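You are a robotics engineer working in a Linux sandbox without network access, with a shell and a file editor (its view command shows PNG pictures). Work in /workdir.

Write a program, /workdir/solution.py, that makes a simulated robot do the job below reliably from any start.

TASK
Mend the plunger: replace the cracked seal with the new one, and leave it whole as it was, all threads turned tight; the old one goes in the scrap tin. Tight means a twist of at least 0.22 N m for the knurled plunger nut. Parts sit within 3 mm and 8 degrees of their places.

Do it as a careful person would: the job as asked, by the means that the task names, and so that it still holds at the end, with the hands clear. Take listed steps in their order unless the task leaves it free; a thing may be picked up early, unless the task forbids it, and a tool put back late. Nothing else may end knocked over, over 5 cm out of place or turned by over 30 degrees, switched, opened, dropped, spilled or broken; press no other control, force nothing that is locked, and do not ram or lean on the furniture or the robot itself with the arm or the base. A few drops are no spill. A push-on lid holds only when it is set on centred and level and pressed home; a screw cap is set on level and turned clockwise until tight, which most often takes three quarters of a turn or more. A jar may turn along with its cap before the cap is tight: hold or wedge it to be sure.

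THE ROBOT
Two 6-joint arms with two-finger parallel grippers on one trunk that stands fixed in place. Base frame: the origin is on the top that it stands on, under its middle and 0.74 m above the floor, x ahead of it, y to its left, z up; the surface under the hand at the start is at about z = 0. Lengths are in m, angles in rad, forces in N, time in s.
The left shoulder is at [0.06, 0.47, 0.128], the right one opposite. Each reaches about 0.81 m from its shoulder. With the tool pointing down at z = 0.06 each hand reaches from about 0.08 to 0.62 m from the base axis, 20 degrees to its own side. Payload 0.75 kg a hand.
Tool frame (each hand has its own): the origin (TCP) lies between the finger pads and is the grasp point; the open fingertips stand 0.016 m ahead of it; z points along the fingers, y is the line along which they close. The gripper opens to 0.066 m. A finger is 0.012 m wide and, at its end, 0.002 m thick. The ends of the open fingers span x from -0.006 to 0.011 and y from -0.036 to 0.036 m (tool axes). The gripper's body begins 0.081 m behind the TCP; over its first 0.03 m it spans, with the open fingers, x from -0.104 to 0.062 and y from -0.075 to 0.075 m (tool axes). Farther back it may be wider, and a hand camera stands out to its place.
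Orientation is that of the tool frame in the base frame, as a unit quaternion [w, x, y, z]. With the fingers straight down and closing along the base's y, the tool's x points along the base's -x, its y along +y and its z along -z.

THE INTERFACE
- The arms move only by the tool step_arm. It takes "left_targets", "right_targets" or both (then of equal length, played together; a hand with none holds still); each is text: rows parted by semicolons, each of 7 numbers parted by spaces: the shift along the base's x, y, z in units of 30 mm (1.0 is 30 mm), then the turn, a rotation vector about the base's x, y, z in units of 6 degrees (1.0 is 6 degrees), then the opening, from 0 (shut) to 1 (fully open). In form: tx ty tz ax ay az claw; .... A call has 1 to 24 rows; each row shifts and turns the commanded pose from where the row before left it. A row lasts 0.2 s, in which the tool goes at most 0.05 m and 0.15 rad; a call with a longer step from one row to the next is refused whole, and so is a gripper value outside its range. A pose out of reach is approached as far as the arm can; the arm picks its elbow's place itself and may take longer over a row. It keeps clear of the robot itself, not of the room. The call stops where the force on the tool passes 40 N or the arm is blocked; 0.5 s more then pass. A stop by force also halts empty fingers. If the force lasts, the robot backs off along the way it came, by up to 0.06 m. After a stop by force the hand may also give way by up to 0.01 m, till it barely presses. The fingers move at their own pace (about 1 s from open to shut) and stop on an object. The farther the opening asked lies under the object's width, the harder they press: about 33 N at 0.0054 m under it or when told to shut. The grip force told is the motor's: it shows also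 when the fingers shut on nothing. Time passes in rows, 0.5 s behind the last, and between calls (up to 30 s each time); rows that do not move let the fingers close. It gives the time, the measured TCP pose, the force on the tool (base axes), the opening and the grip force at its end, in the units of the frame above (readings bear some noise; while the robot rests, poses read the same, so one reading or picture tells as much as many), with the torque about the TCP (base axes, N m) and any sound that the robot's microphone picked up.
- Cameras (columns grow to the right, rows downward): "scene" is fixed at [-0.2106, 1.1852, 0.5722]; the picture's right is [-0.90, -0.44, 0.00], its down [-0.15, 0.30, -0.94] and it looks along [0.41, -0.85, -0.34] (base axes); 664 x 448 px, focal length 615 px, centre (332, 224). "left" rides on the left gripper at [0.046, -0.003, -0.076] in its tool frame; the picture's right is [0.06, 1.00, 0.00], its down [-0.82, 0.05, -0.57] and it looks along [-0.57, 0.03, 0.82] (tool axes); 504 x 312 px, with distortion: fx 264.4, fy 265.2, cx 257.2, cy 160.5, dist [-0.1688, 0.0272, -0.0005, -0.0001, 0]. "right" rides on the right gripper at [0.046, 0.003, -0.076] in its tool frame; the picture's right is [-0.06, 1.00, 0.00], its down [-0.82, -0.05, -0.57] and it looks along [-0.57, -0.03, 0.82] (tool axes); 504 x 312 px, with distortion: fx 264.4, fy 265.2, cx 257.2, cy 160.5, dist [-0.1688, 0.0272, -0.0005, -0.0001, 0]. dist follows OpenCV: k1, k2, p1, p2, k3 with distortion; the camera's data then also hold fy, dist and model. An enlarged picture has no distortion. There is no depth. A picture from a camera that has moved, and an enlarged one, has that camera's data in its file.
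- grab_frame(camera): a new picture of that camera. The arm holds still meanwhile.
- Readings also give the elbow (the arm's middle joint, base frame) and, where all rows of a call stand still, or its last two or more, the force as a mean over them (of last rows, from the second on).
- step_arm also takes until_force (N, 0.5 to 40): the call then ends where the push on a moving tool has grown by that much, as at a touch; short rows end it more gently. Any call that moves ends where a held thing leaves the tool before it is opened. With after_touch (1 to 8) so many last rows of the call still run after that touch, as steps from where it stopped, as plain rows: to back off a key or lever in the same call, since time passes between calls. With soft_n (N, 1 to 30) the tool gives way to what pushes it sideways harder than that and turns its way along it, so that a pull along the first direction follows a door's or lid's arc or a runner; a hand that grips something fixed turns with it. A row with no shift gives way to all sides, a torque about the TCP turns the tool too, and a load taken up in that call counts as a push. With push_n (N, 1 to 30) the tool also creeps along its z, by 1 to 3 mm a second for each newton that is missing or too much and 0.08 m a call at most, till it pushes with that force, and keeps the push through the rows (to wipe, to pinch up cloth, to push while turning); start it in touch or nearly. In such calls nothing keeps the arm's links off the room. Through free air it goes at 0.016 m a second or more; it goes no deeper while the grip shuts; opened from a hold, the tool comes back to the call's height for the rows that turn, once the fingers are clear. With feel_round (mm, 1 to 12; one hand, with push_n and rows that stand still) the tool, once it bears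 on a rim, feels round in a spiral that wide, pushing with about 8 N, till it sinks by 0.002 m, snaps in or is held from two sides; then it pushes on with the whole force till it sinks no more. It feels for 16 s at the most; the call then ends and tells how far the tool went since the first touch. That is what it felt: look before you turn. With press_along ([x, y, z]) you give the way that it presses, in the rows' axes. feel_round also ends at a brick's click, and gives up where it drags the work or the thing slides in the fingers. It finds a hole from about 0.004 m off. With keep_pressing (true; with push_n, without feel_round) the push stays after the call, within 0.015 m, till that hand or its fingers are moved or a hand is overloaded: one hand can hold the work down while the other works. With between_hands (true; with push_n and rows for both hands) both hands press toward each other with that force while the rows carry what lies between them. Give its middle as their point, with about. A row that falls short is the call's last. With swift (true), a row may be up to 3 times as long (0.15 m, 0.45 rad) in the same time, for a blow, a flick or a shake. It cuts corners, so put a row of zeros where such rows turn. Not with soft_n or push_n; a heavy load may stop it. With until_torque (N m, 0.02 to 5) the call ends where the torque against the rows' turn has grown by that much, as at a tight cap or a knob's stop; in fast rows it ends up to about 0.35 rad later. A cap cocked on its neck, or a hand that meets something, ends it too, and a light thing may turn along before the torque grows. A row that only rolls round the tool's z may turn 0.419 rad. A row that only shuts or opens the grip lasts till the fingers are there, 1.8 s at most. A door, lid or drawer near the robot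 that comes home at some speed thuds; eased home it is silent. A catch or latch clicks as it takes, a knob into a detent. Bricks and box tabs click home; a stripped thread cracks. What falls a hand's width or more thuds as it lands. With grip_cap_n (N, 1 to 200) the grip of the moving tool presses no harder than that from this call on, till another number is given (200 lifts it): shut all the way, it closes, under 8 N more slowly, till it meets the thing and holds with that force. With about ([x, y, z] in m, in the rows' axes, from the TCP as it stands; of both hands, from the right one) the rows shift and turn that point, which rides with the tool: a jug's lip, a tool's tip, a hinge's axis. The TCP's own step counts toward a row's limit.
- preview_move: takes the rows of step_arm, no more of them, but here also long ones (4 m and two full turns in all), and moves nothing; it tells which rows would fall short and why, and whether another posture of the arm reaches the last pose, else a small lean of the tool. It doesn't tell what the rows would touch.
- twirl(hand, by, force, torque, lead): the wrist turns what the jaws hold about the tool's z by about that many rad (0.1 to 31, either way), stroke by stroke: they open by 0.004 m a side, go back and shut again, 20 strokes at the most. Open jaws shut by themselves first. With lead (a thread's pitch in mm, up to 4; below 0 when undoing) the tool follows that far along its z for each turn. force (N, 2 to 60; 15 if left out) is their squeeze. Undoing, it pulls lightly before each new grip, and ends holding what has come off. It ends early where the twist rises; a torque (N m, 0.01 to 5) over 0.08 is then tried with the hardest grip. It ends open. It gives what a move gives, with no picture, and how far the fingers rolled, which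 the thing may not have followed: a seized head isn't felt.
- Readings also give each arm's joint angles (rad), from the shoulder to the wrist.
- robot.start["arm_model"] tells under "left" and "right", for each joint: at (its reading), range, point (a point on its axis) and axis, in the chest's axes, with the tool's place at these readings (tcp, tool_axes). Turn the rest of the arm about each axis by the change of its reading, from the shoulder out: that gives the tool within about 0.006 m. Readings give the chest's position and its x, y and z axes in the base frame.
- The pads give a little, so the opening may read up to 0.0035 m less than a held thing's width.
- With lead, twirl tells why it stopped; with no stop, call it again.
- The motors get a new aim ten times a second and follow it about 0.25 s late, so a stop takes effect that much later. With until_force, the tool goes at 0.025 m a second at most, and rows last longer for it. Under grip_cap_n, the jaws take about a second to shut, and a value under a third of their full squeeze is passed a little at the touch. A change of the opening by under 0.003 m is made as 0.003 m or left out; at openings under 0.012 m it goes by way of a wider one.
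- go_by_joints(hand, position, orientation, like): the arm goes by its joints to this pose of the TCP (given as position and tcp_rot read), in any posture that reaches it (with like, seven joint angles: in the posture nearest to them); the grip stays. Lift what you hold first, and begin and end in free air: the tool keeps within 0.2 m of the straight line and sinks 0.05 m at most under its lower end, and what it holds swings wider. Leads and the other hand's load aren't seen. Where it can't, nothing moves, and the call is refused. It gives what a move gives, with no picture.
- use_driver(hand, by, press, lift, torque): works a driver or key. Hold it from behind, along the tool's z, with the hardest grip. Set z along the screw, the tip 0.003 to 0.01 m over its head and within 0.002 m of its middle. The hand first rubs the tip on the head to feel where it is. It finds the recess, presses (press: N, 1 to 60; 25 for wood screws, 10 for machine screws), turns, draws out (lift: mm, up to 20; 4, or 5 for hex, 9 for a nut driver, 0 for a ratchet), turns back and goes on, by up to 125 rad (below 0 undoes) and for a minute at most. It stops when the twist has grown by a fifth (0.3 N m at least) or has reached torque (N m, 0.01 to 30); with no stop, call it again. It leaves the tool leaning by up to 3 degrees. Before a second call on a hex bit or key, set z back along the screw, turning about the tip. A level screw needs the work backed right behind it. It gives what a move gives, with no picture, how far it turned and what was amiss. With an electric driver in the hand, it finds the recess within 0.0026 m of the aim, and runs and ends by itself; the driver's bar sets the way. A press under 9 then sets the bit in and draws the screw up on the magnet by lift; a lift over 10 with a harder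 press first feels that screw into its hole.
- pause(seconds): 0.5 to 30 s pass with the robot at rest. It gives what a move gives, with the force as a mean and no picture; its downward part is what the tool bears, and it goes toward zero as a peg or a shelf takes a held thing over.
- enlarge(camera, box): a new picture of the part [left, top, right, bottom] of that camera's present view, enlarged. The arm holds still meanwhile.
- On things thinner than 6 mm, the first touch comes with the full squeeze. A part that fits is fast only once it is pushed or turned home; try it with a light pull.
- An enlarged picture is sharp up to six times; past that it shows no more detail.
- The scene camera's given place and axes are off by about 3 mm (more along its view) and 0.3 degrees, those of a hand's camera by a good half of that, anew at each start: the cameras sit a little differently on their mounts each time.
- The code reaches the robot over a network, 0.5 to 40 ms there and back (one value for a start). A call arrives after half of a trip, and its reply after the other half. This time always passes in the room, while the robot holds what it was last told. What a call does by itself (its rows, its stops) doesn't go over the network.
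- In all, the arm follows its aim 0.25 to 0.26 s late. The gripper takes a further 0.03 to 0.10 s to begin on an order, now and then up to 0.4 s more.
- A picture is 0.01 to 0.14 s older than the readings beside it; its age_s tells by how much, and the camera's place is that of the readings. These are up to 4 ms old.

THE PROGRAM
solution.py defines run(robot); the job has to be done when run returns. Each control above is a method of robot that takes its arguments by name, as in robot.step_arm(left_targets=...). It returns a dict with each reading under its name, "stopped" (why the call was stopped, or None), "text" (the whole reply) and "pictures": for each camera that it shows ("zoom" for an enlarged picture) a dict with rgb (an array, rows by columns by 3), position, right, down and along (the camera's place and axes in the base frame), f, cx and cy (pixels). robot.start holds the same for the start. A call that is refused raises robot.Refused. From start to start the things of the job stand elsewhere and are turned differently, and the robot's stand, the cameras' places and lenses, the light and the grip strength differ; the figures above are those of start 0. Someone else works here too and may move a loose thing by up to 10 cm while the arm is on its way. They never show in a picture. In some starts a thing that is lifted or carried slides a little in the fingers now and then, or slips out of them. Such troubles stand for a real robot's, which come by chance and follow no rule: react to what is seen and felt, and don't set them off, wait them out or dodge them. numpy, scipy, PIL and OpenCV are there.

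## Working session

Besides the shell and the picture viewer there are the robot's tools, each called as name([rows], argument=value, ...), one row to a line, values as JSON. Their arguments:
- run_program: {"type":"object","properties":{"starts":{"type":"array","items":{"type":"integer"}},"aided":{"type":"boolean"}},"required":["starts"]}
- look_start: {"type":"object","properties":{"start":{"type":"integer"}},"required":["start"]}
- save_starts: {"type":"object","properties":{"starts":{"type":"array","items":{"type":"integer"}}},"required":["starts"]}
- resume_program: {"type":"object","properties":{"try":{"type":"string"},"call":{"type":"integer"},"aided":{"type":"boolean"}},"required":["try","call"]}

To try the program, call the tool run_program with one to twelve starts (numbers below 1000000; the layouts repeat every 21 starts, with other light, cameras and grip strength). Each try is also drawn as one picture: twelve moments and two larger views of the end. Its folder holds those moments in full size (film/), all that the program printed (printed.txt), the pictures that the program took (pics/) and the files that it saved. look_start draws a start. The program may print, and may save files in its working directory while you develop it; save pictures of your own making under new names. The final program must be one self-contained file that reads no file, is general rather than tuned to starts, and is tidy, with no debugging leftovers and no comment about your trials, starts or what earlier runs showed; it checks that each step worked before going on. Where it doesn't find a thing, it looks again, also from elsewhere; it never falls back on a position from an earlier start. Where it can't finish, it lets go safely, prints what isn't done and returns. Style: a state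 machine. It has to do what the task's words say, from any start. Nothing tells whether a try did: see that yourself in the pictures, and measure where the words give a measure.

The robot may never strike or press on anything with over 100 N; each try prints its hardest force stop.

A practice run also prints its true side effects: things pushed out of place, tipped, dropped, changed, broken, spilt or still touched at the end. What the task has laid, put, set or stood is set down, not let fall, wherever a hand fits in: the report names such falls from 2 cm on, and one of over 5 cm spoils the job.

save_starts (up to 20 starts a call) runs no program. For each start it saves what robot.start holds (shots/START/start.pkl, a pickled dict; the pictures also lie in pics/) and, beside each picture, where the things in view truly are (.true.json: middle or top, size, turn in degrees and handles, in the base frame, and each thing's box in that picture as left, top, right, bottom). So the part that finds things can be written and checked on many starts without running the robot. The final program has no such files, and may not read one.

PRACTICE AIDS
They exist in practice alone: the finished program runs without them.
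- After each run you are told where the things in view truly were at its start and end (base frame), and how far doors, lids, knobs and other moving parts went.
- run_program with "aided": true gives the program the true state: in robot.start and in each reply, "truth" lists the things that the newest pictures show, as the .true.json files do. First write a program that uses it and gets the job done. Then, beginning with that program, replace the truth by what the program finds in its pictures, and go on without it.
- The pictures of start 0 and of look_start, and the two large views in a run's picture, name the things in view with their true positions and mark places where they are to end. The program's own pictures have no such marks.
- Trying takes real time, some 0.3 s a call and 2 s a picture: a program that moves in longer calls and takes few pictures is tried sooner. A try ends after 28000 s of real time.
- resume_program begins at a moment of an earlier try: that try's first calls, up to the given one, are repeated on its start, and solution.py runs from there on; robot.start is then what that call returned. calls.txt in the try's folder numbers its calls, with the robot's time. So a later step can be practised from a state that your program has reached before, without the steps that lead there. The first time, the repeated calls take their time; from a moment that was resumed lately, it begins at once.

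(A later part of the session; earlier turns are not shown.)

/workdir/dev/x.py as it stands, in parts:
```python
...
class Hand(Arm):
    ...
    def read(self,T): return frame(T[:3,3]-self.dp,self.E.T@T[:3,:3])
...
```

run_program(starts=[750887,157051,384739,622601,873500,770260,177686,494140,739534,88098,566603,812183])

```text
start 750887: the program ran to its end; ended at 470 s after 406 calls; force stops 0; side effects: none; picture: runs/061_start750887/film.png
truly, at the start (base frame, m): plunger stand middle [0.389, 0.151, 0.065], turned -128.0 degrees; seal middle [0.337, 0.481, 0.017], turned -147.0 degrees; brass spacer middle [0.389, 0.151, 0.073], turned -128.0 degrees; seal middle [0.389, 0.151, 0.094], turned -128.0 degrees; brass follower middle [0.389, 0.151, 0.102], turned -128.0 degrees; knurled plunger nut middle [0.389, 0.151, 0.123], turned -128.0 degrees; cracked seal middle [0.389, 0.151, 0.064], turned -128.0 degrees; scrap tin top [0.384, -0.037, 0.004], turned -95.0 degrees; brown shorts middle [0.311, -0.432, 0.032], its own corners (two of the hem, then the upper outer ends) [[0.268, -0.393, 0.001], [0.288, -0.5, 0.001], [0.316, -0.511, 0.023], [0.225, -0.4, 0.001]], the middle of its top edge [0.324, -0.512, 0.051], 21% lying open; scrap tin middle [0.384, -0.037, 0.018], turned -95.0 degrees; plunger parts board middle [0.333, 0.44, 0.008], turned -90.0 degrees; plunger leaflet middle [0.619, 0.168, 0.133], turned -90.0 degrees
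truly, at the end (base frame, m): plunger stand middle [0.389, 0.151, 0.065], turned -128.0 degrees; seal middle [0.389, 0.151, 0.064], turned -119.0 degrees; brass spacer middle [0.39, 0.151, 0.073], turned -143.0 degrees; seal middle [0.39, 0.151, 0.094], turned -141.0 degrees; brass follower middle [0.39, 0.151, 0.102], turned -146.0 degrees; knurled plunger nut middle [0.389, 0.151, 0.123], turned 86.0 degrees; cracked seal middle [0.382, -0.034, 0.012], turned -113.0 degrees; scrap tin top [0.382, -0.035, 0.004], turned -95.0 degrees; plunger parts board middle [0.333, 0.44, 0.008], turned -90.0 degrees; brown shorts middle [0.311, -0.432, 0.032], its own corners (two of the hem, then the upper outer ends) [[0.268, -0.393, 0.001], [0.288, -0.5, 0.001], [0.316, -0.511, 0.023], [0.225, -0.4, 0.001]], the middle of its top edge [0.324, -0.512, 0.051], 21% lying open; scrap tin middle [0.382, -0.035, 0.018], turned -95.0 degrees; plunger leaflet middle [0.619, 0.168, 0.133], turned -90.0 degrees
Done: the new seal is in, the nut is tight and the cracked seal lies in the tin.

start 157051: the program ran to its end; ended at 534 s after 486 calls; force stops 0; side effects: none; picture: runs/061_start157051/film.png
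truly, at the start (base frame, m): plunger stand middle [0.38, 0.04, 0.065], turned -76.0 degrees; seal middle [0.31, 0.233, 0.017], turned 32.0 degrees; brass spacer middle [0.38, 0.04, 0.073], turned -76.0 degrees; seal middle [0.38, 0.04, 0.094], turned -76.0 degrees; brass follower middle [0.38, 0.04, 0.102], turned -76.0 degrees; knurled plunger nut middle [0.38, 0.04, 0.123], turned -76.0 degrees; cracked seal middle [0.38, 0.04, 0.064], turned -76.0 degrees; scrap tin top [0.398, -0.151, 0.004], turned -95.0 degrees; scrap tin middle [0.398, -0.151, 0.018], turned -95.0 degrees; plunger parts board middle [0.333, 0.34, 0.008], turned -90.0 degrees; plunger leaflet middle [0.612, 0.082, 0.133], turned -90.0 degrees
truly, at the end (base frame, m): plunger stand middle [0.38, 0.04, 0.065], turned -76.0 degrees; seal middle [0.381, 0.04, 0.064], turned 52.0 degrees; brass spacer middle [0.38, 0.04, 0.073], turned -97.0 degrees; seal middle [0.38, 0.041, 0.094], turned -94.0 degrees; brass follower middle [0.38, 0.041, 0.102], turned -77.0 degrees; knurled plunger nut middle [0.38, 0.04, 0.123], turned 146.0 degrees; cracked seal middle [0.395, -0.149, 0.012], turned -60.0 degrees; scrap tin top [0.398, -0.151, 0.004], turned -95.0 degrees; plunger parts board middle [0.333, 0.34, 0.008], turned -90.0 degrees; brown shorts middle [0.311, -0.532, 0.032], its own corners (two of the hem, then the upper outer ends) [[0.268, -0.493, 0.001], [0.288, -0.6, 0.001], [0.316, -0.611, 0.023], [0.225, -0.5, 0.001]], the middle of its top edge [0.324, -0.612, 0.051], 21% lying open; scrap tin middle [0.398, -0.151, 0.018], turned -95.0 degrees
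Done: the new seal is in, the nut is tight and the cracked seal lies in the tin.

start 384739: the program ran to its end; ended at 488 s after 431 calls; force stops 0; side effects: none; picture: runs/061_start384739/film.png
truly, at the start (base frame, m): plunger stand middle [0.388, 0.066, 0.065], turned -73.0 degrees; seal middle [0.324, 0.281, 0.017], turned 95.0 degrees; brass spacer middle [0.388, 0.066, 0.073], turned -73.0 degrees; seal middle [0.388, 0.066, 0.094], turned -73.0 degrees; brass follower middle [0.388, 0.066, 0.102], turned -73.0 degrees; knurled plunger nut middle [0.388, 0.066, 0.123], turned -73.0 degrees; cracked seal middle [0.388, 0.066, 0.064], turned -73.0 degrees; scrap tin top [0.341, -0.141, 0.004], turned -70.0 degrees; scrap tin middle [0.341, -0.141, 0.018], turned -70.0 degrees; plunger parts board middle [0.333, 0.34, 0.008], turned -90.0 degrees; plunger leaflet middle [0.618, 0.073, 0.133], turned -88.0 degrees; brown shorts middle [0.311, -0.532, 0.032], its own corners (two of the hem, then the upper outer ends) [[0.268, -0.493, 0.001], [0.288, -0.6, 0.001], [0.316, -0.611, 0.023], [0.225, -0.5, 0.001]], the middle of its top edge [0.324, -0.612, 0.051], 21% lying open
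truly, at the end (base frame, m): plunger stand middle [0.388, 0.066, 0.065], turned -73.0 degrees; seal middle [0.388, 0.065, 0.064], turned 110.0 degrees; brass spacer middle [0.388, 0.066, 0.073], turned -88.0 degrees; seal middle [0.388, 0.066, 0.094], turned -89.0 degrees; brass follower middle [0.388, 0.066, 0.102], turned -72.0 degrees; knurled plunger nut middle [0.388, 0.066, 0.123], turned 72.0 degrees; cracked seal middle [0.34, -0.142, 0.012], turned -52.0 degrees; scrap tin top [0.341, -0.141, 0.004], turned -70.0 degrees; plunger parts board middle [0.333, 0.34, 0.008], turned -90.0 degrees; brown shorts middle [0.311, -0.532, 0.032], its own corners (two of the hem, then the upper outer ends) [[0.268, -0.493, 0.001], [0.288, -0.6, 0.001], [0.316, -0.611, 0.023], [0.225, -0.5, 0.001]], the middle of its top edge [0.324, -0.612, 0.051], 21% lying open; scrap tin middle [0.341, -0.141, 0.018], turned -70.0 degrees
Done: the new seal is in, the nut is tight and the cracked seal lies in the tin.

start 622601: the program ran to its end; ended at 497 s after 459 calls; force stops 0; side effects: none; picture: runs/061_start622601/film.png
truly, at the start (base frame, m): plunger stand middle [0.383, 0.099, 0.065], turned -71.0 degrees; seal middle [0.406, 0.372, 0.017], turned 20.0 degrees; brass spacer middle [0.383, 0.099, 0.073], turned -71.0 degrees; seal middle [0.383, 0.099, 0.094], turned -71.0 degrees; brass follower middle [0.383, 0.099, 0.102], turned -71.0 degrees; knurled plunger nut middle [0.383, 0.099, 0.123], turned -71.0 degrees; cracked seal middle [0.383, 0.099, 0.064], turned -71.0 degrees; scrap tin top [0.4, -0.089, 0.004], turned -108.0 degrees; scrap tin middle [0.4, -0.089, 0.018], turned -108.0 degrees; plunger parts board middle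 [0.335, 0.397, 0.008], turned -90.0 degrees; plunger leaflet middle [0.613, 0.12, 0.133], turned -90.0 degrees
truly, at the end (base frame, m): plunger stand middle [0.383, 0.099, 0.065], turned -71.0 degrees; seal middle [0.383, 0.099, 0.064], turned 46.0 degrees; brass spacer middle [0.383, 0.099, 0.073], turned -87.0 degrees; seal middle [0.383, 0.099, 0.094], turned -88.0 degrees; brass follower middle [0.382, 0.099, 0.102], turned -92.0 degrees; knurled plunger nut middle [0.383, 0.099, 0.123], turned 119.0 degrees; cracked seal middle [0.403, -0.091, 0.012], turned -49.0 degrees; scrap tin top [0.4, -0.089, 0.004], turned -108.0 degrees; plunger parts board middle [0.335, 0.397, 0.008], turned -90.0 degrees; brown shorts middle [0.311, -0.482, 0.032], its own corners (two of the hem, then the upper outer ends) [[0.268, -0.443, 0.001], [0.288, -0.55, 0.001], [0.316, -0.561, 0.023], [0.225, -0.45, 0.001]], the middle of its top edge [0.325, -0.562, 0.051], 21% lying open; scrap tin middle [0.4, -0.089, 0.018], turned -108.0 degrees
Done: the new seal is in, the nut is tight and the cracked seal lies in the tin.

start 873500: the program ran to its end; ended at 558 s after 479 calls; force stops 0; side effects: none; picture: runs/061_start873500/film.png
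truly, at the start (base frame, m): plunger stand middle [0.363, 0.097, 0.065], turned -91.0 degrees; seal middle [0.361, 0.354, 0.017], turned 66.0 degrees; brass spacer middle [0.363, 0.097, 0.073], turned -91.0 degrees; seal middle [0.363, 0.097, 0.094], turned -91.0 degrees; brass follower middle [0.363, 0.097, 0.102], turned -91.0 degrees; knurled plunger nut middle [0.363, 0.097, 0.123], turned -91.0 degrees; cracked seal middle [0.363, 0.097, 0.064], turned -91.0 degrees; scrap tin top [0.424, -0.073, 0.004], turned -80.0 degrees; scrap tin middle [0.424, -0.073, 0.018], turned -80.0 degrees; plunger parts board middle [0.329, 0.398, 0.008], turned -90.0 degrees; plunger leaflet middle [0.619, 0.146, 0.133], turned -91.0 degrees
truly, at the end (base frame, m): plunger stand middle [0.362, 0.096, 0.065], turned -91.0 degrees; seal middle [0.362, 0.097, 0.064], turned 84.0 degrees; brass spacer middle [0.363, 0.096, 0.073], turned -109.0 degrees; seal middle [0.363, 0.096, 0.094], turned -108.0 degrees; brass follower middle [0.362, 0.096, 0.102], turned -93.0 degrees; knurled plunger nut middle [0.362, 0.096, 0.123], turned -178.0 degrees; cracked seal middle [0.429, -0.072, 0.012], turned -64.0 degrees; scrap tin top [0.424, -0.073, 0.004], turned -80.0 degrees; plunger parts board middle [0.329, 0.398, 0.008], turned -90.0 degrees; brown shorts middle [0.311, -0.482, 0.032], its own corners (two of the hem, then the upper outer ends) [[0.268, -0.443, 0.001], [0.288, -0.55, 0.001], [0.316, -0.561, 0.023], [0.225, -0.45, 0.001]], the middle of its top edge [0.325, -0.562, 0.051], 21% lying open; scrap tin middle [0.424, -0.073, 0.018], turned -80.0 degrees; plunger leaflet middle [0.619, 0.146, 0.133], turned -91.0 degrees
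Setback in thread_on: stopped in row 7 (left hand): the held thing left the tool; the commanded pose is now the measured one
Done: the new seal is in, the nut is tight and the cracked seal lies in the tin.

start 770260: the program ran to its end; ended at 465 s after 380 calls; force stops 0; side effects: none; picture: runs/061_start770260/film.png
truly, at the start (base frame, m): plunger stand middle [0.377, 0.161, 0.065], turned -87.0 degrees; seal middle [0.33, 0.357, 0.017], turned 91.0 degrees; brass spacer middle [0.377, 0.161, 0.073], turned -87.0 degrees; seal middle [0.377, 0.161, 0.094], turned -87.0 degrees; brass follower middle [0.377, 0.161, 0.102], turned -87.0 degrees; knurled plunger nut middle [0.377, 0.161, 0.123], turned -87.0 degrees; cracked seal middle [0.377, 0.161, 0.064], turned -87.0 degrees; scrap tin top [0.353, -0.087, 0.004], turned -92.0 degrees; scrap tin middle [0.353, -0.087, 0.018], turned -92.0 degrees; plunger parts board middle [0.33, 0.4, 0.008], turned -93.0 degrees; plunger leaflet middle [0.613, 0.12, 0.133], turned -90.0 degrees
truly, at the end (base frame, m): plunger stand middle [0.374, 0.161, 0.065], turned -89.0 degrees; seal middle [0.375, 0.161, 0.064], turned 113.0 degrees; brass spacer middle [0.375, 0.16, 0.073], turned -106.0 degrees; seal middle [0.374, 0.161, 0.094], turned -122.0 degrees; brass follower middle [0.374, 0.16, 0.102], turned -106.0 degrees; knurled plunger nut middle [0.374, 0.161, 0.123], turned -38.0 degrees; cracked seal middle [0.355, -0.086, 0.012], turned -76.0 degrees; scrap tin top [0.353, -0.087, 0.004], turned -92.0 degrees; plunger parts board middle [0.33, 0.4, 0.008], turned -93.0 degrees; brown shorts middle [0.311, -0.482, 0.032], its own corners (two of the hem, then the upper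 outer ends) [[0.268, -0.443, 0.001], [0.288, -0.55, 0.001], [0.316, -0.561, 0.023], [0.225, -0.45, 0.001]], the middle of its top edge [0.324, -0.562, 0.051], 21% lying open; scrap tin middle [0.353, -0.087, 0.018], turned -92.0 degrees
Done: the new seal is in, the nut is tight and the cracked seal lies in the tin.

start 177686: the program ran to its end; ended at 495 s after 430 calls; force stops 0; side effects: none; picture: runs/061_start177686/film.png
truly, at the start (base frame, m): plunger stand middle [0.363, 0.096, 0.065], turned -91.0 degrees; seal middle [0.361, 0.354, 0.017], turned 66.0 degrees; brass spacer middle [0.363, 0.096, 0.073], turned -91.0 degrees; seal middle [0.363, 0.096, 0.094], turned -91.0 degrees; brass follower middle [0.363, 0.096, 0.102], turned -91.0 degrees; knurled plunger nut middle [0.363, 0.096, 0.123], turned -91.0 degrees; cracked seal middle [0.363, 0.096, 0.064], turned -91.0 degrees; scrap tin top [0.424, -0.073, 0.004], turned -80.0 degrees; scrap tin middle [0.424, -0.073, 0.018], turned -80.0 degrees; plunger parts board middle [0.329, 0.398, 0.008], turned -90.0 degrees; plunger leaflet middle [0.619, 0.146, 0.133], turned -91.0 degrees
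truly, at the end (base frame, m): plunger stand middle [0.362, 0.097, 0.065], turned -91.0 degrees; seal middle [0.363, 0.097, 0.064], turned 82.0 degrees; brass spacer middle [0.362, 0.097, 0.073], turned -107.0 degrees; seal middle [0.362, 0.097, 0.094], turned -108.0 degrees; brass follower middle [0.363, 0.096, 0.102], turned -94.0 degrees; knurled plunger nut middle [0.362, 0.097, 0.123], turned -48.0 degrees; cracked seal middle [0.427, -0.071, 0.012], turned -63.0 degrees; scrap tin top [0.424, -0.073, 0.004], turned -80.0 degrees; plunger parts board middle [0.329, 0.398, 0.008], turned -90.0 degrees; brown shorts middle [0.311, -0.482, 0.032], its own corners (two of the hem, then the upper outer ends) [[0.268, -0.443, 0.001], [0.288, -0.55, 0.001], [0.316, -0.561, 0.023], [0.225, -0.45, 0.001]], the middle of its top edge [0.324, -0.562, 0.051], 21% lying open; scrap tin middle [0.424, -0.073, 0.018], turned -80.0 degrees; plunger leaflet middle [0.619, 0.146, 0.133], turned -91.0 degrees
Done: the new seal is in, the nut is tight and the cracked seal lies in the tin.

start 494140: the program ran to its end; ended at 528 s after 459 calls; force stops 0; side effects: none; picture: runs/061_start494140/film.png
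truly, at the start (base frame, m): plunger stand middle [0.394, 0.141, 0.065], turned -86.0 degrees; seal middle [0.322, 0.287, 0.017], turned -2.0 degrees; brass spacer middle [0.394, 0.141, 0.073], turned -86.0 degrees; seal middle [0.394, 0.141, 0.094], turned -86.0 degrees; brass follower middle [0.394, 0.141, 0.102], turned -86.0 degrees; knurled plunger nut middle [0.394, 0.141, 0.123], turned -86.0 degrees; cracked seal middle [0.394, 0.141, 0.064], turned -86.0 degrees; scrap tin top [0.399, -0.036, 0.004], turned -101.0 degrees; brown shorts middle [0.311, -0.482, 0.032], its own corners (two of the hem, then the upper outer ends) [[0.268, -0.443, 0.001], [0.288, -0.55, 0.001], [0.316, -0.561, 0.023], [0.225, -0.45, 0.001]], the middle of its top edge [0.324, -0.562, 0.051], 21% lying open; plunger parts board middle [0.333, 0.39, 0.008], turned -90.0 degrees; scrap tin middle [0.399, -0.036, 0.018], turned -101.0 degrees; plunger leaflet middle [0.591, 0.029, 0.133], turned -90.0 degrees
truly, at the end (base frame, m): plunger stand middle [0.394, 0.141, 0.065], turned -86.0 degrees; seal middle [0.394, 0.141, 0.064], turned 18.0 degrees; brass spacer middle [0.394, 0.141, 0.073], turned -117.0 degrees; seal middle [0.394, 0.141, 0.094], turned -119.0 degrees; brass follower middle [0.394, 0.142, 0.102], turned -103.0 degrees; knurled plunger nut middle [0.394, 0.141, 0.123], turned -31.0 degrees; cracked seal middle [0.397, -0.034, 0.012], turned -54.0 degrees; scrap tin top [0.399, -0.036, 0.004], turned -101.0 degrees; plunger parts board middle [0.333, 0.39, 0.008], turned -90.0 degrees; brown shorts middle [0.311, -0.482, 0.032], its own corners (two of the hem, then the upper outer ends) [[0.268, -0.443, 0.001], [0.288, -0.55, 0.001], [0.316, -0.561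, 0.023], [0.225, -0.45, 0.001]], the middle of its top edge [0.324, -0.562, 0.051], 21% lying open; filter bowl middle [0.321, 0.485, -0.162], turned -90.0 degrees; scrap tin middle [0.399, -0.036, 0.018], turned -101.0 degrees
Setback in lift_off: stopped in row 6 (left hand): the held thing left the tool; the commanded pose is now the measured one
Done: the new seal is in, the nut is tight and the cracked seal lies in the tin.

start 739534: the program ran to its end; ended at 524 s after 480 calls; force stops 0; side effects: none; picture: runs/061_start739534/film.png
truly, at the start (base frame, m): plunger stand middle [0.388, 0.066, 0.065], turned -73.0 degrees; seal middle [0.324, 0.281, 0.017], turned 95.0 degrees; brass spacer middle [0.388, 0.066, 0.073], turned -73.0 degrees; seal middle [0.388, 0.066, 0.094], turned -73.0 degrees; brass follower middle [0.388, 0.066, 0.102], turned -73.0 degrees; knurled plunger nut middle [0.388, 0.066, 0.123], turned -73.0 degrees; cracked seal middle [0.388, 0.066, 0.064], turned -73.0 degrees; scrap tin top [0.342, -0.141, 0.004], turned -70.0 degrees; scrap tin middle [0.342, -0.141, 0.018], turned -70.0 degrees; plunger parts board middle [0.333, 0.34, 0.008], turned -90.0 degrees; plunger leaflet middle [0.618, 0.073, 0.133], turned -88.0 degrees
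truly, at the end (base frame, m): plunger stand middle [0.388, 0.066, 0.065], turned -73.0 degrees; seal middle [0.388, 0.065, 0.064], turned 110.0 degrees; brass spacer middle [0.388, 0.066, 0.073], turned -90.0 degrees; seal middle [0.388, 0.066, 0.094], turned -98.0 degrees; brass follower middle [0.388, 0.066, 0.102], turned -75.0 degrees; knurled plunger nut middle [0.388, 0.066, 0.123], turned 90.0 degrees; cracked seal middle [0.339, -0.141, 0.012], turned -52.0 degrees; scrap tin top [0.342, -0.141, 0.004], turned -70.0 degrees; plunger parts board middle [0.333, 0.34, 0.008], turned -90.0 degrees; brown shorts middle [0.311, -0.532, 0.032], its own corners (two of the hem, then the upper outer ends) [[0.268, -0.493, 0.001], [0.288, -0.6, 0.001], [0.316, -0.611, 0.023], [0.225, -0.5, 0.001]], the middle of its top edge [0.325, -0.612, 0.051], 21% lying open; scrap tin middle [0.342, -0.141, 0.018], turned -70.0 degrees
Done: the new seal is in, the nut is tight and the cracked seal lies in the tin.

start 88098: the program ran to its end; ended at 488 s after 423 calls; force stops 0; side effects: none; picture: runs/061_start88098/film.png
truly, at the start (base frame, m): plunger stand middle [0.403, 0.125, 0.065], turned -84.0 degrees; seal middle [0.389, 0.424, 0.017], turned 136.0 degrees; brass spacer middle [0.403, 0.125, 0.073], turned -84.0 degrees; seal middle [0.403, 0.125, 0.094], turned -84.0 degrees; brass follower middle [0.403, 0.125, 0.102], turned -84.0 degrees; knurled plunger nut middle [0.403, 0.125, 0.123], turned -84.0 degrees; cracked seal middle [0.403, 0.125, 0.064], turned -84.0 degrees; scrap tin top [0.355, -0.09, 0.004], turned -96.0 degrees; scrap tin middle [0.355, -0.09, 0.018], turned -96.0 degrees; plunger parts board middle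 [0.333, 0.39, 0.008], turned -90.0 degrees; plunger leaflet middle [0.615, 0.129, 0.133], turned -91.0 degrees
truly, at the end (base frame, m): plunger stand middle [0.403, 0.125, 0.065], turned -84.0 degrees; seal middle [0.403, 0.124, 0.064], turned 157.0 degrees; brass spacer middle [0.403, 0.124, 0.073], turned -115.0 degrees; seal middle [0.403, 0.125, 0.094], turned -85.0 degrees; brass follower middle [0.403, 0.125, 0.102], turned -99.0 degrees; knurled plunger nut middle [0.403, 0.125, 0.123], turned -34.0 degrees; cracked seal middle [0.356, -0.093, 0.012], turned -57.0 degrees; scrap tin top [0.355, -0.09, 0.004], turned -96.0 degrees; plunger parts board middle [0.333, 0.39, 0.008], turned -90.0 degrees; brown shorts middle [0.311, -0.482, 0.032], its own corners (two of the hem, then the upper outer ends) [[0.268, -0.443, 0.001], [0.288, -0.55, 0.001], [0.316, -0.561, 0.023], [0.225, -0.45, 0.001]], the middle of its top edge [0.325, -0.562, 0.051], 21% lying open; scrap tin middle [0.355, -0.09, 0.018], turned -96.0 degrees
Done: the new seal is in, the nut is tight and the cracked seal lies in the tin.

start 566603: the program ran to its end; ended at 552 s after 474 calls; force stops 0; side effects: none; picture: runs/061_start566603/film.png
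truly, at the start (base frame, m): plunger stand middle [0.388, 0.065, 0.065], turned -118.0 degrees; seal middle [0.438, 0.37, 0.017], turned 121.0 degrees; brass spacer middle [0.388, 0.065, 0.073], turned -118.0 degrees; seal middle [0.388, 0.065, 0.094], turned -118.0 degrees; brass follower middle [0.388, 0.065, 0.102], turned -118.0 degrees; knurled plunger nut middle [0.388, 0.065, 0.123], turned -118.0 degrees; cracked seal middle [0.388, 0.065, 0.064], turned -118.0 degrees; scrap tin top [0.362, -0.118, 0.004], turned -85.0 degrees; scrap tin middle [0.362, -0.118, 0.018], turned -85.0 degrees; plunger parts board middle [0.333, 0.34, 0.008], turned -90.0 degrees; plunger leaflet middle [0.619, 0.074, 0.133], turned -89.0 degrees
truly, at the end (base frame, m): plunger stand middle [0.388, 0.065, 0.065], turned -118.0 degrees; seal middle [0.388, 0.065, 0.064], turned 144.0 degrees; brass spacer middle [0.388, 0.065, 0.073], turned -97.0 degrees; seal middle [0.388, 0.065, 0.094], turned -131.0 degrees; brass follower middle [0.388, 0.065, 0.102], turned -109.0 degrees; knurled plunger nut middle [0.388, 0.065, 0.123], turned 48.0 degrees; cracked seal middle [0.364, -0.116, 0.012], turned -103.0 degrees; scrap tin top [0.362, -0.118, 0.004], turned -85.0 degrees; plunger parts board middle [0.333, 0.34, 0.008], turned -90.0 degrees; brown shorts middle [0.311, -0.532, 0.032], its own corners (two of the hem, then the upper outer ends) [[0.268, -0.493, 0.001], [0.288, -0.6, 0.001], [0.316, -0.611, 0.023], [0.225, -0.5, 0.001]], the middle of its top edge [0.325, -0.612, 0.051], 21% lying open; scrap tin middle [0.362, -0.118, 0.018], turned -85.0 degrees
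Done: the new seal is in, the nut is tight and the cracked seal lies in the tin.

start 812183: the program ran to its end; ended at 512 s after 445 calls; force stops 0; side effects: none; picture: runs/061_start812183/film.png
truly, at the start (base frame, m): plunger stand middle [0.387, 0.137, 0.065], turned -89.0 degrees; seal middle [0.327, 0.451, 0.017], turned -153.0 degrees; brass spacer middle [0.387, 0.137, 0.073], turned -89.0 degrees; seal middle [0.387, 0.137, 0.094], turned -89.0 degrees; brass follower middle [0.387, 0.137, 0.102], turned -89.0 degrees; knurled plunger nut middle [0.387, 0.137, 0.123], turned -89.0 degrees; cracked seal middle [0.387, 0.137, 0.064], turned -89.0 degrees; scrap tin top [0.359, -0.07, 0.004], turned -111.0 degrees; scrap tin middle [0.359, -0.07, 0.018], turned -111.0 degrees; plunger parts board middle [0.33, 0.394, 0.008], turned -90.0 degrees; plunger leaflet middle [0.613, 0.124, 0.133], turned -91.0 degrees
truly, at the end (base frame, m): plunger stand middle [0.387, 0.137, 0.065], turned -89.0 degrees; seal middle [0.388, 0.137, 0.064], turned -136.0 degrees; brass spacer middle [0.387, 0.137, 0.073], turned -120.0 degrees; seal middle [0.387, 0.137, 0.094], turned -90.0 degrees; brass follower middle [0.388, 0.137, 0.102], turned -106.0 degrees; knurled plunger nut middle [0.387, 0.137, 0.123], turned 44.0 degrees; cracked seal middle [0.36, -0.071, 0.012], turned -94.0 degrees; scrap tin top [0.359, -0.07, 0.004], turned -111.0 degrees; plunger parts board middle [0.33, 0.394, 0.008], turned -90.0 degrees; brown shorts middle [0.311, -0.482, 0.032], its own corners (two of the hem, then the upper outer ends) [[0.268, -0.443, 0.001], [0.288, -0.55, 0.001], [0.316, -0.561, 0.023], [0.225, -0.45, 0.001]], the middle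 of its top edge [0.325, -0.562, 0.051], 21% lying open; scrap tin middle [0.359, -0.07, 0.018], turned -111.0 degrees; filter bowl middle [0.321, 0.485, -0.162], turned -90.0 degrees
Done: the new seal is in, the nut is tight and the cracked seal lies in the tin.
```

```bash
cd /workdir && cmp solution.py runs/061_start812183/solution.py && echo "final file = tested file"; grep -l "Done:" runs/05[89]_*/printed.txt runs/061_*/printed.txt | wc -l; grep -H "Setback" runs/05[89]_*/printed.txt runs/061_*/printed.txt | cut -c1-150; python3 - <<'E'
from PIL import Image, ImageDraw
import glob
ds=[d for d in sorted(glob.glob('/workdir/runs/05[89]_*')+glob.glob('/workdir/runs/061_*')) if 'Setback' in open(d+'/printed.txt').read()]
W,H=300,300
o=Image.new('RGB',(W*len(ds),H*2))
for i,d in enumerate(ds):
    fs=sorted(glob.glob(d+'/pics/*.png'),key=lambda f:int(f.split('/')[-1].split('_')[0]))
    k=[j for j,f in enumerate(fs) if f.endswith('_right.png') and j>10][0]
    for r,f in enumerate((fs[k-1],fs[-1])):
        im=Image.open(f).convert('RGB'); w,h=im.size
        im=im.crop(((w-h)//2,0,(w+h)//2,h)).resize((W,H)); ImageDraw.Draw(im).text((4,4),d.split('/')[-1],fill='yellow'); o.paste(im,(i*W,r*H))
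o.save('/tmp/ends.png')
E
```

```text
final file = tested file
36
runs/058_start292597/printed.txt:Setback in lift_off: stopped in row 6 (left hand): the held thing left the tool; the commanded pose is now the measur
runs/058_start612811/printed.txt:Setback in thread_on: stopped in row 6 (left hand): the held thing left the tool; the commanded pose is now the measu
runs/058_start745374/printed.txt:Setback in lift_off: stopped in row 6 (left hand): the held thing left the tool; the commanded pose is now the measur
runs/058_start781334/printed.txt:Setback in thread_on: stopped in row 3 (left hand): the force on the tool passed its limit at 40 N (the readings are 
runs/059_start302336/printed.txt:Setback in put_aside: stopped in row 10 (left hand): the held thing left the tool; the commanded pose is now the meas
runs/061_start494140/printed.txt:Setback in lift_off: stopped in row 6 (left hand): the held thing left the tool; the commanded pose is now the measur
runs/061_start873500/printed.txt:Setback in thread_on: stopped in row 7 (left hand): the held thing left the tool; the commanded pose is now the measu
```

View /tmp/ends.png

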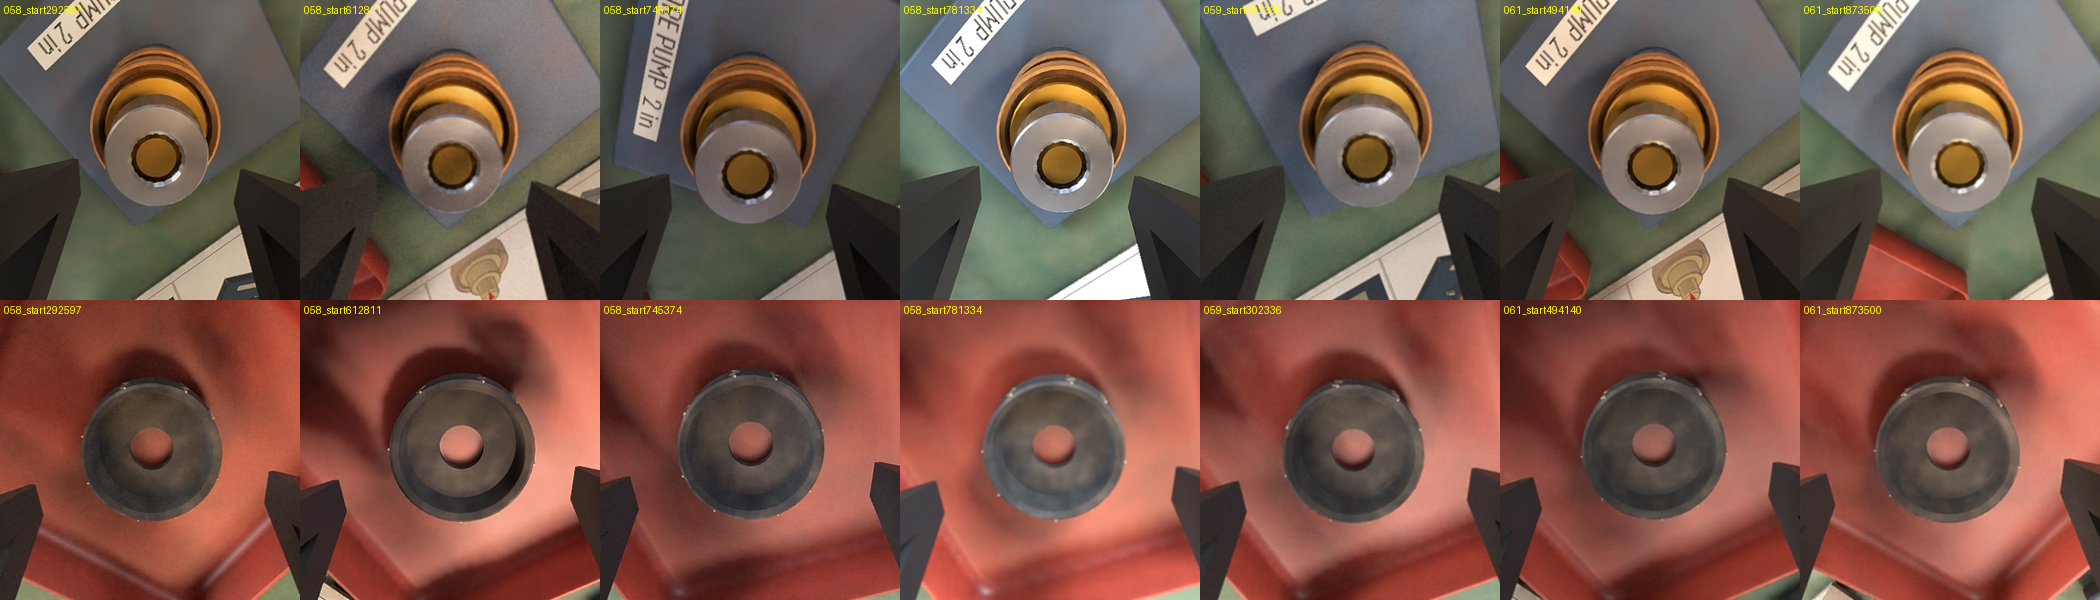

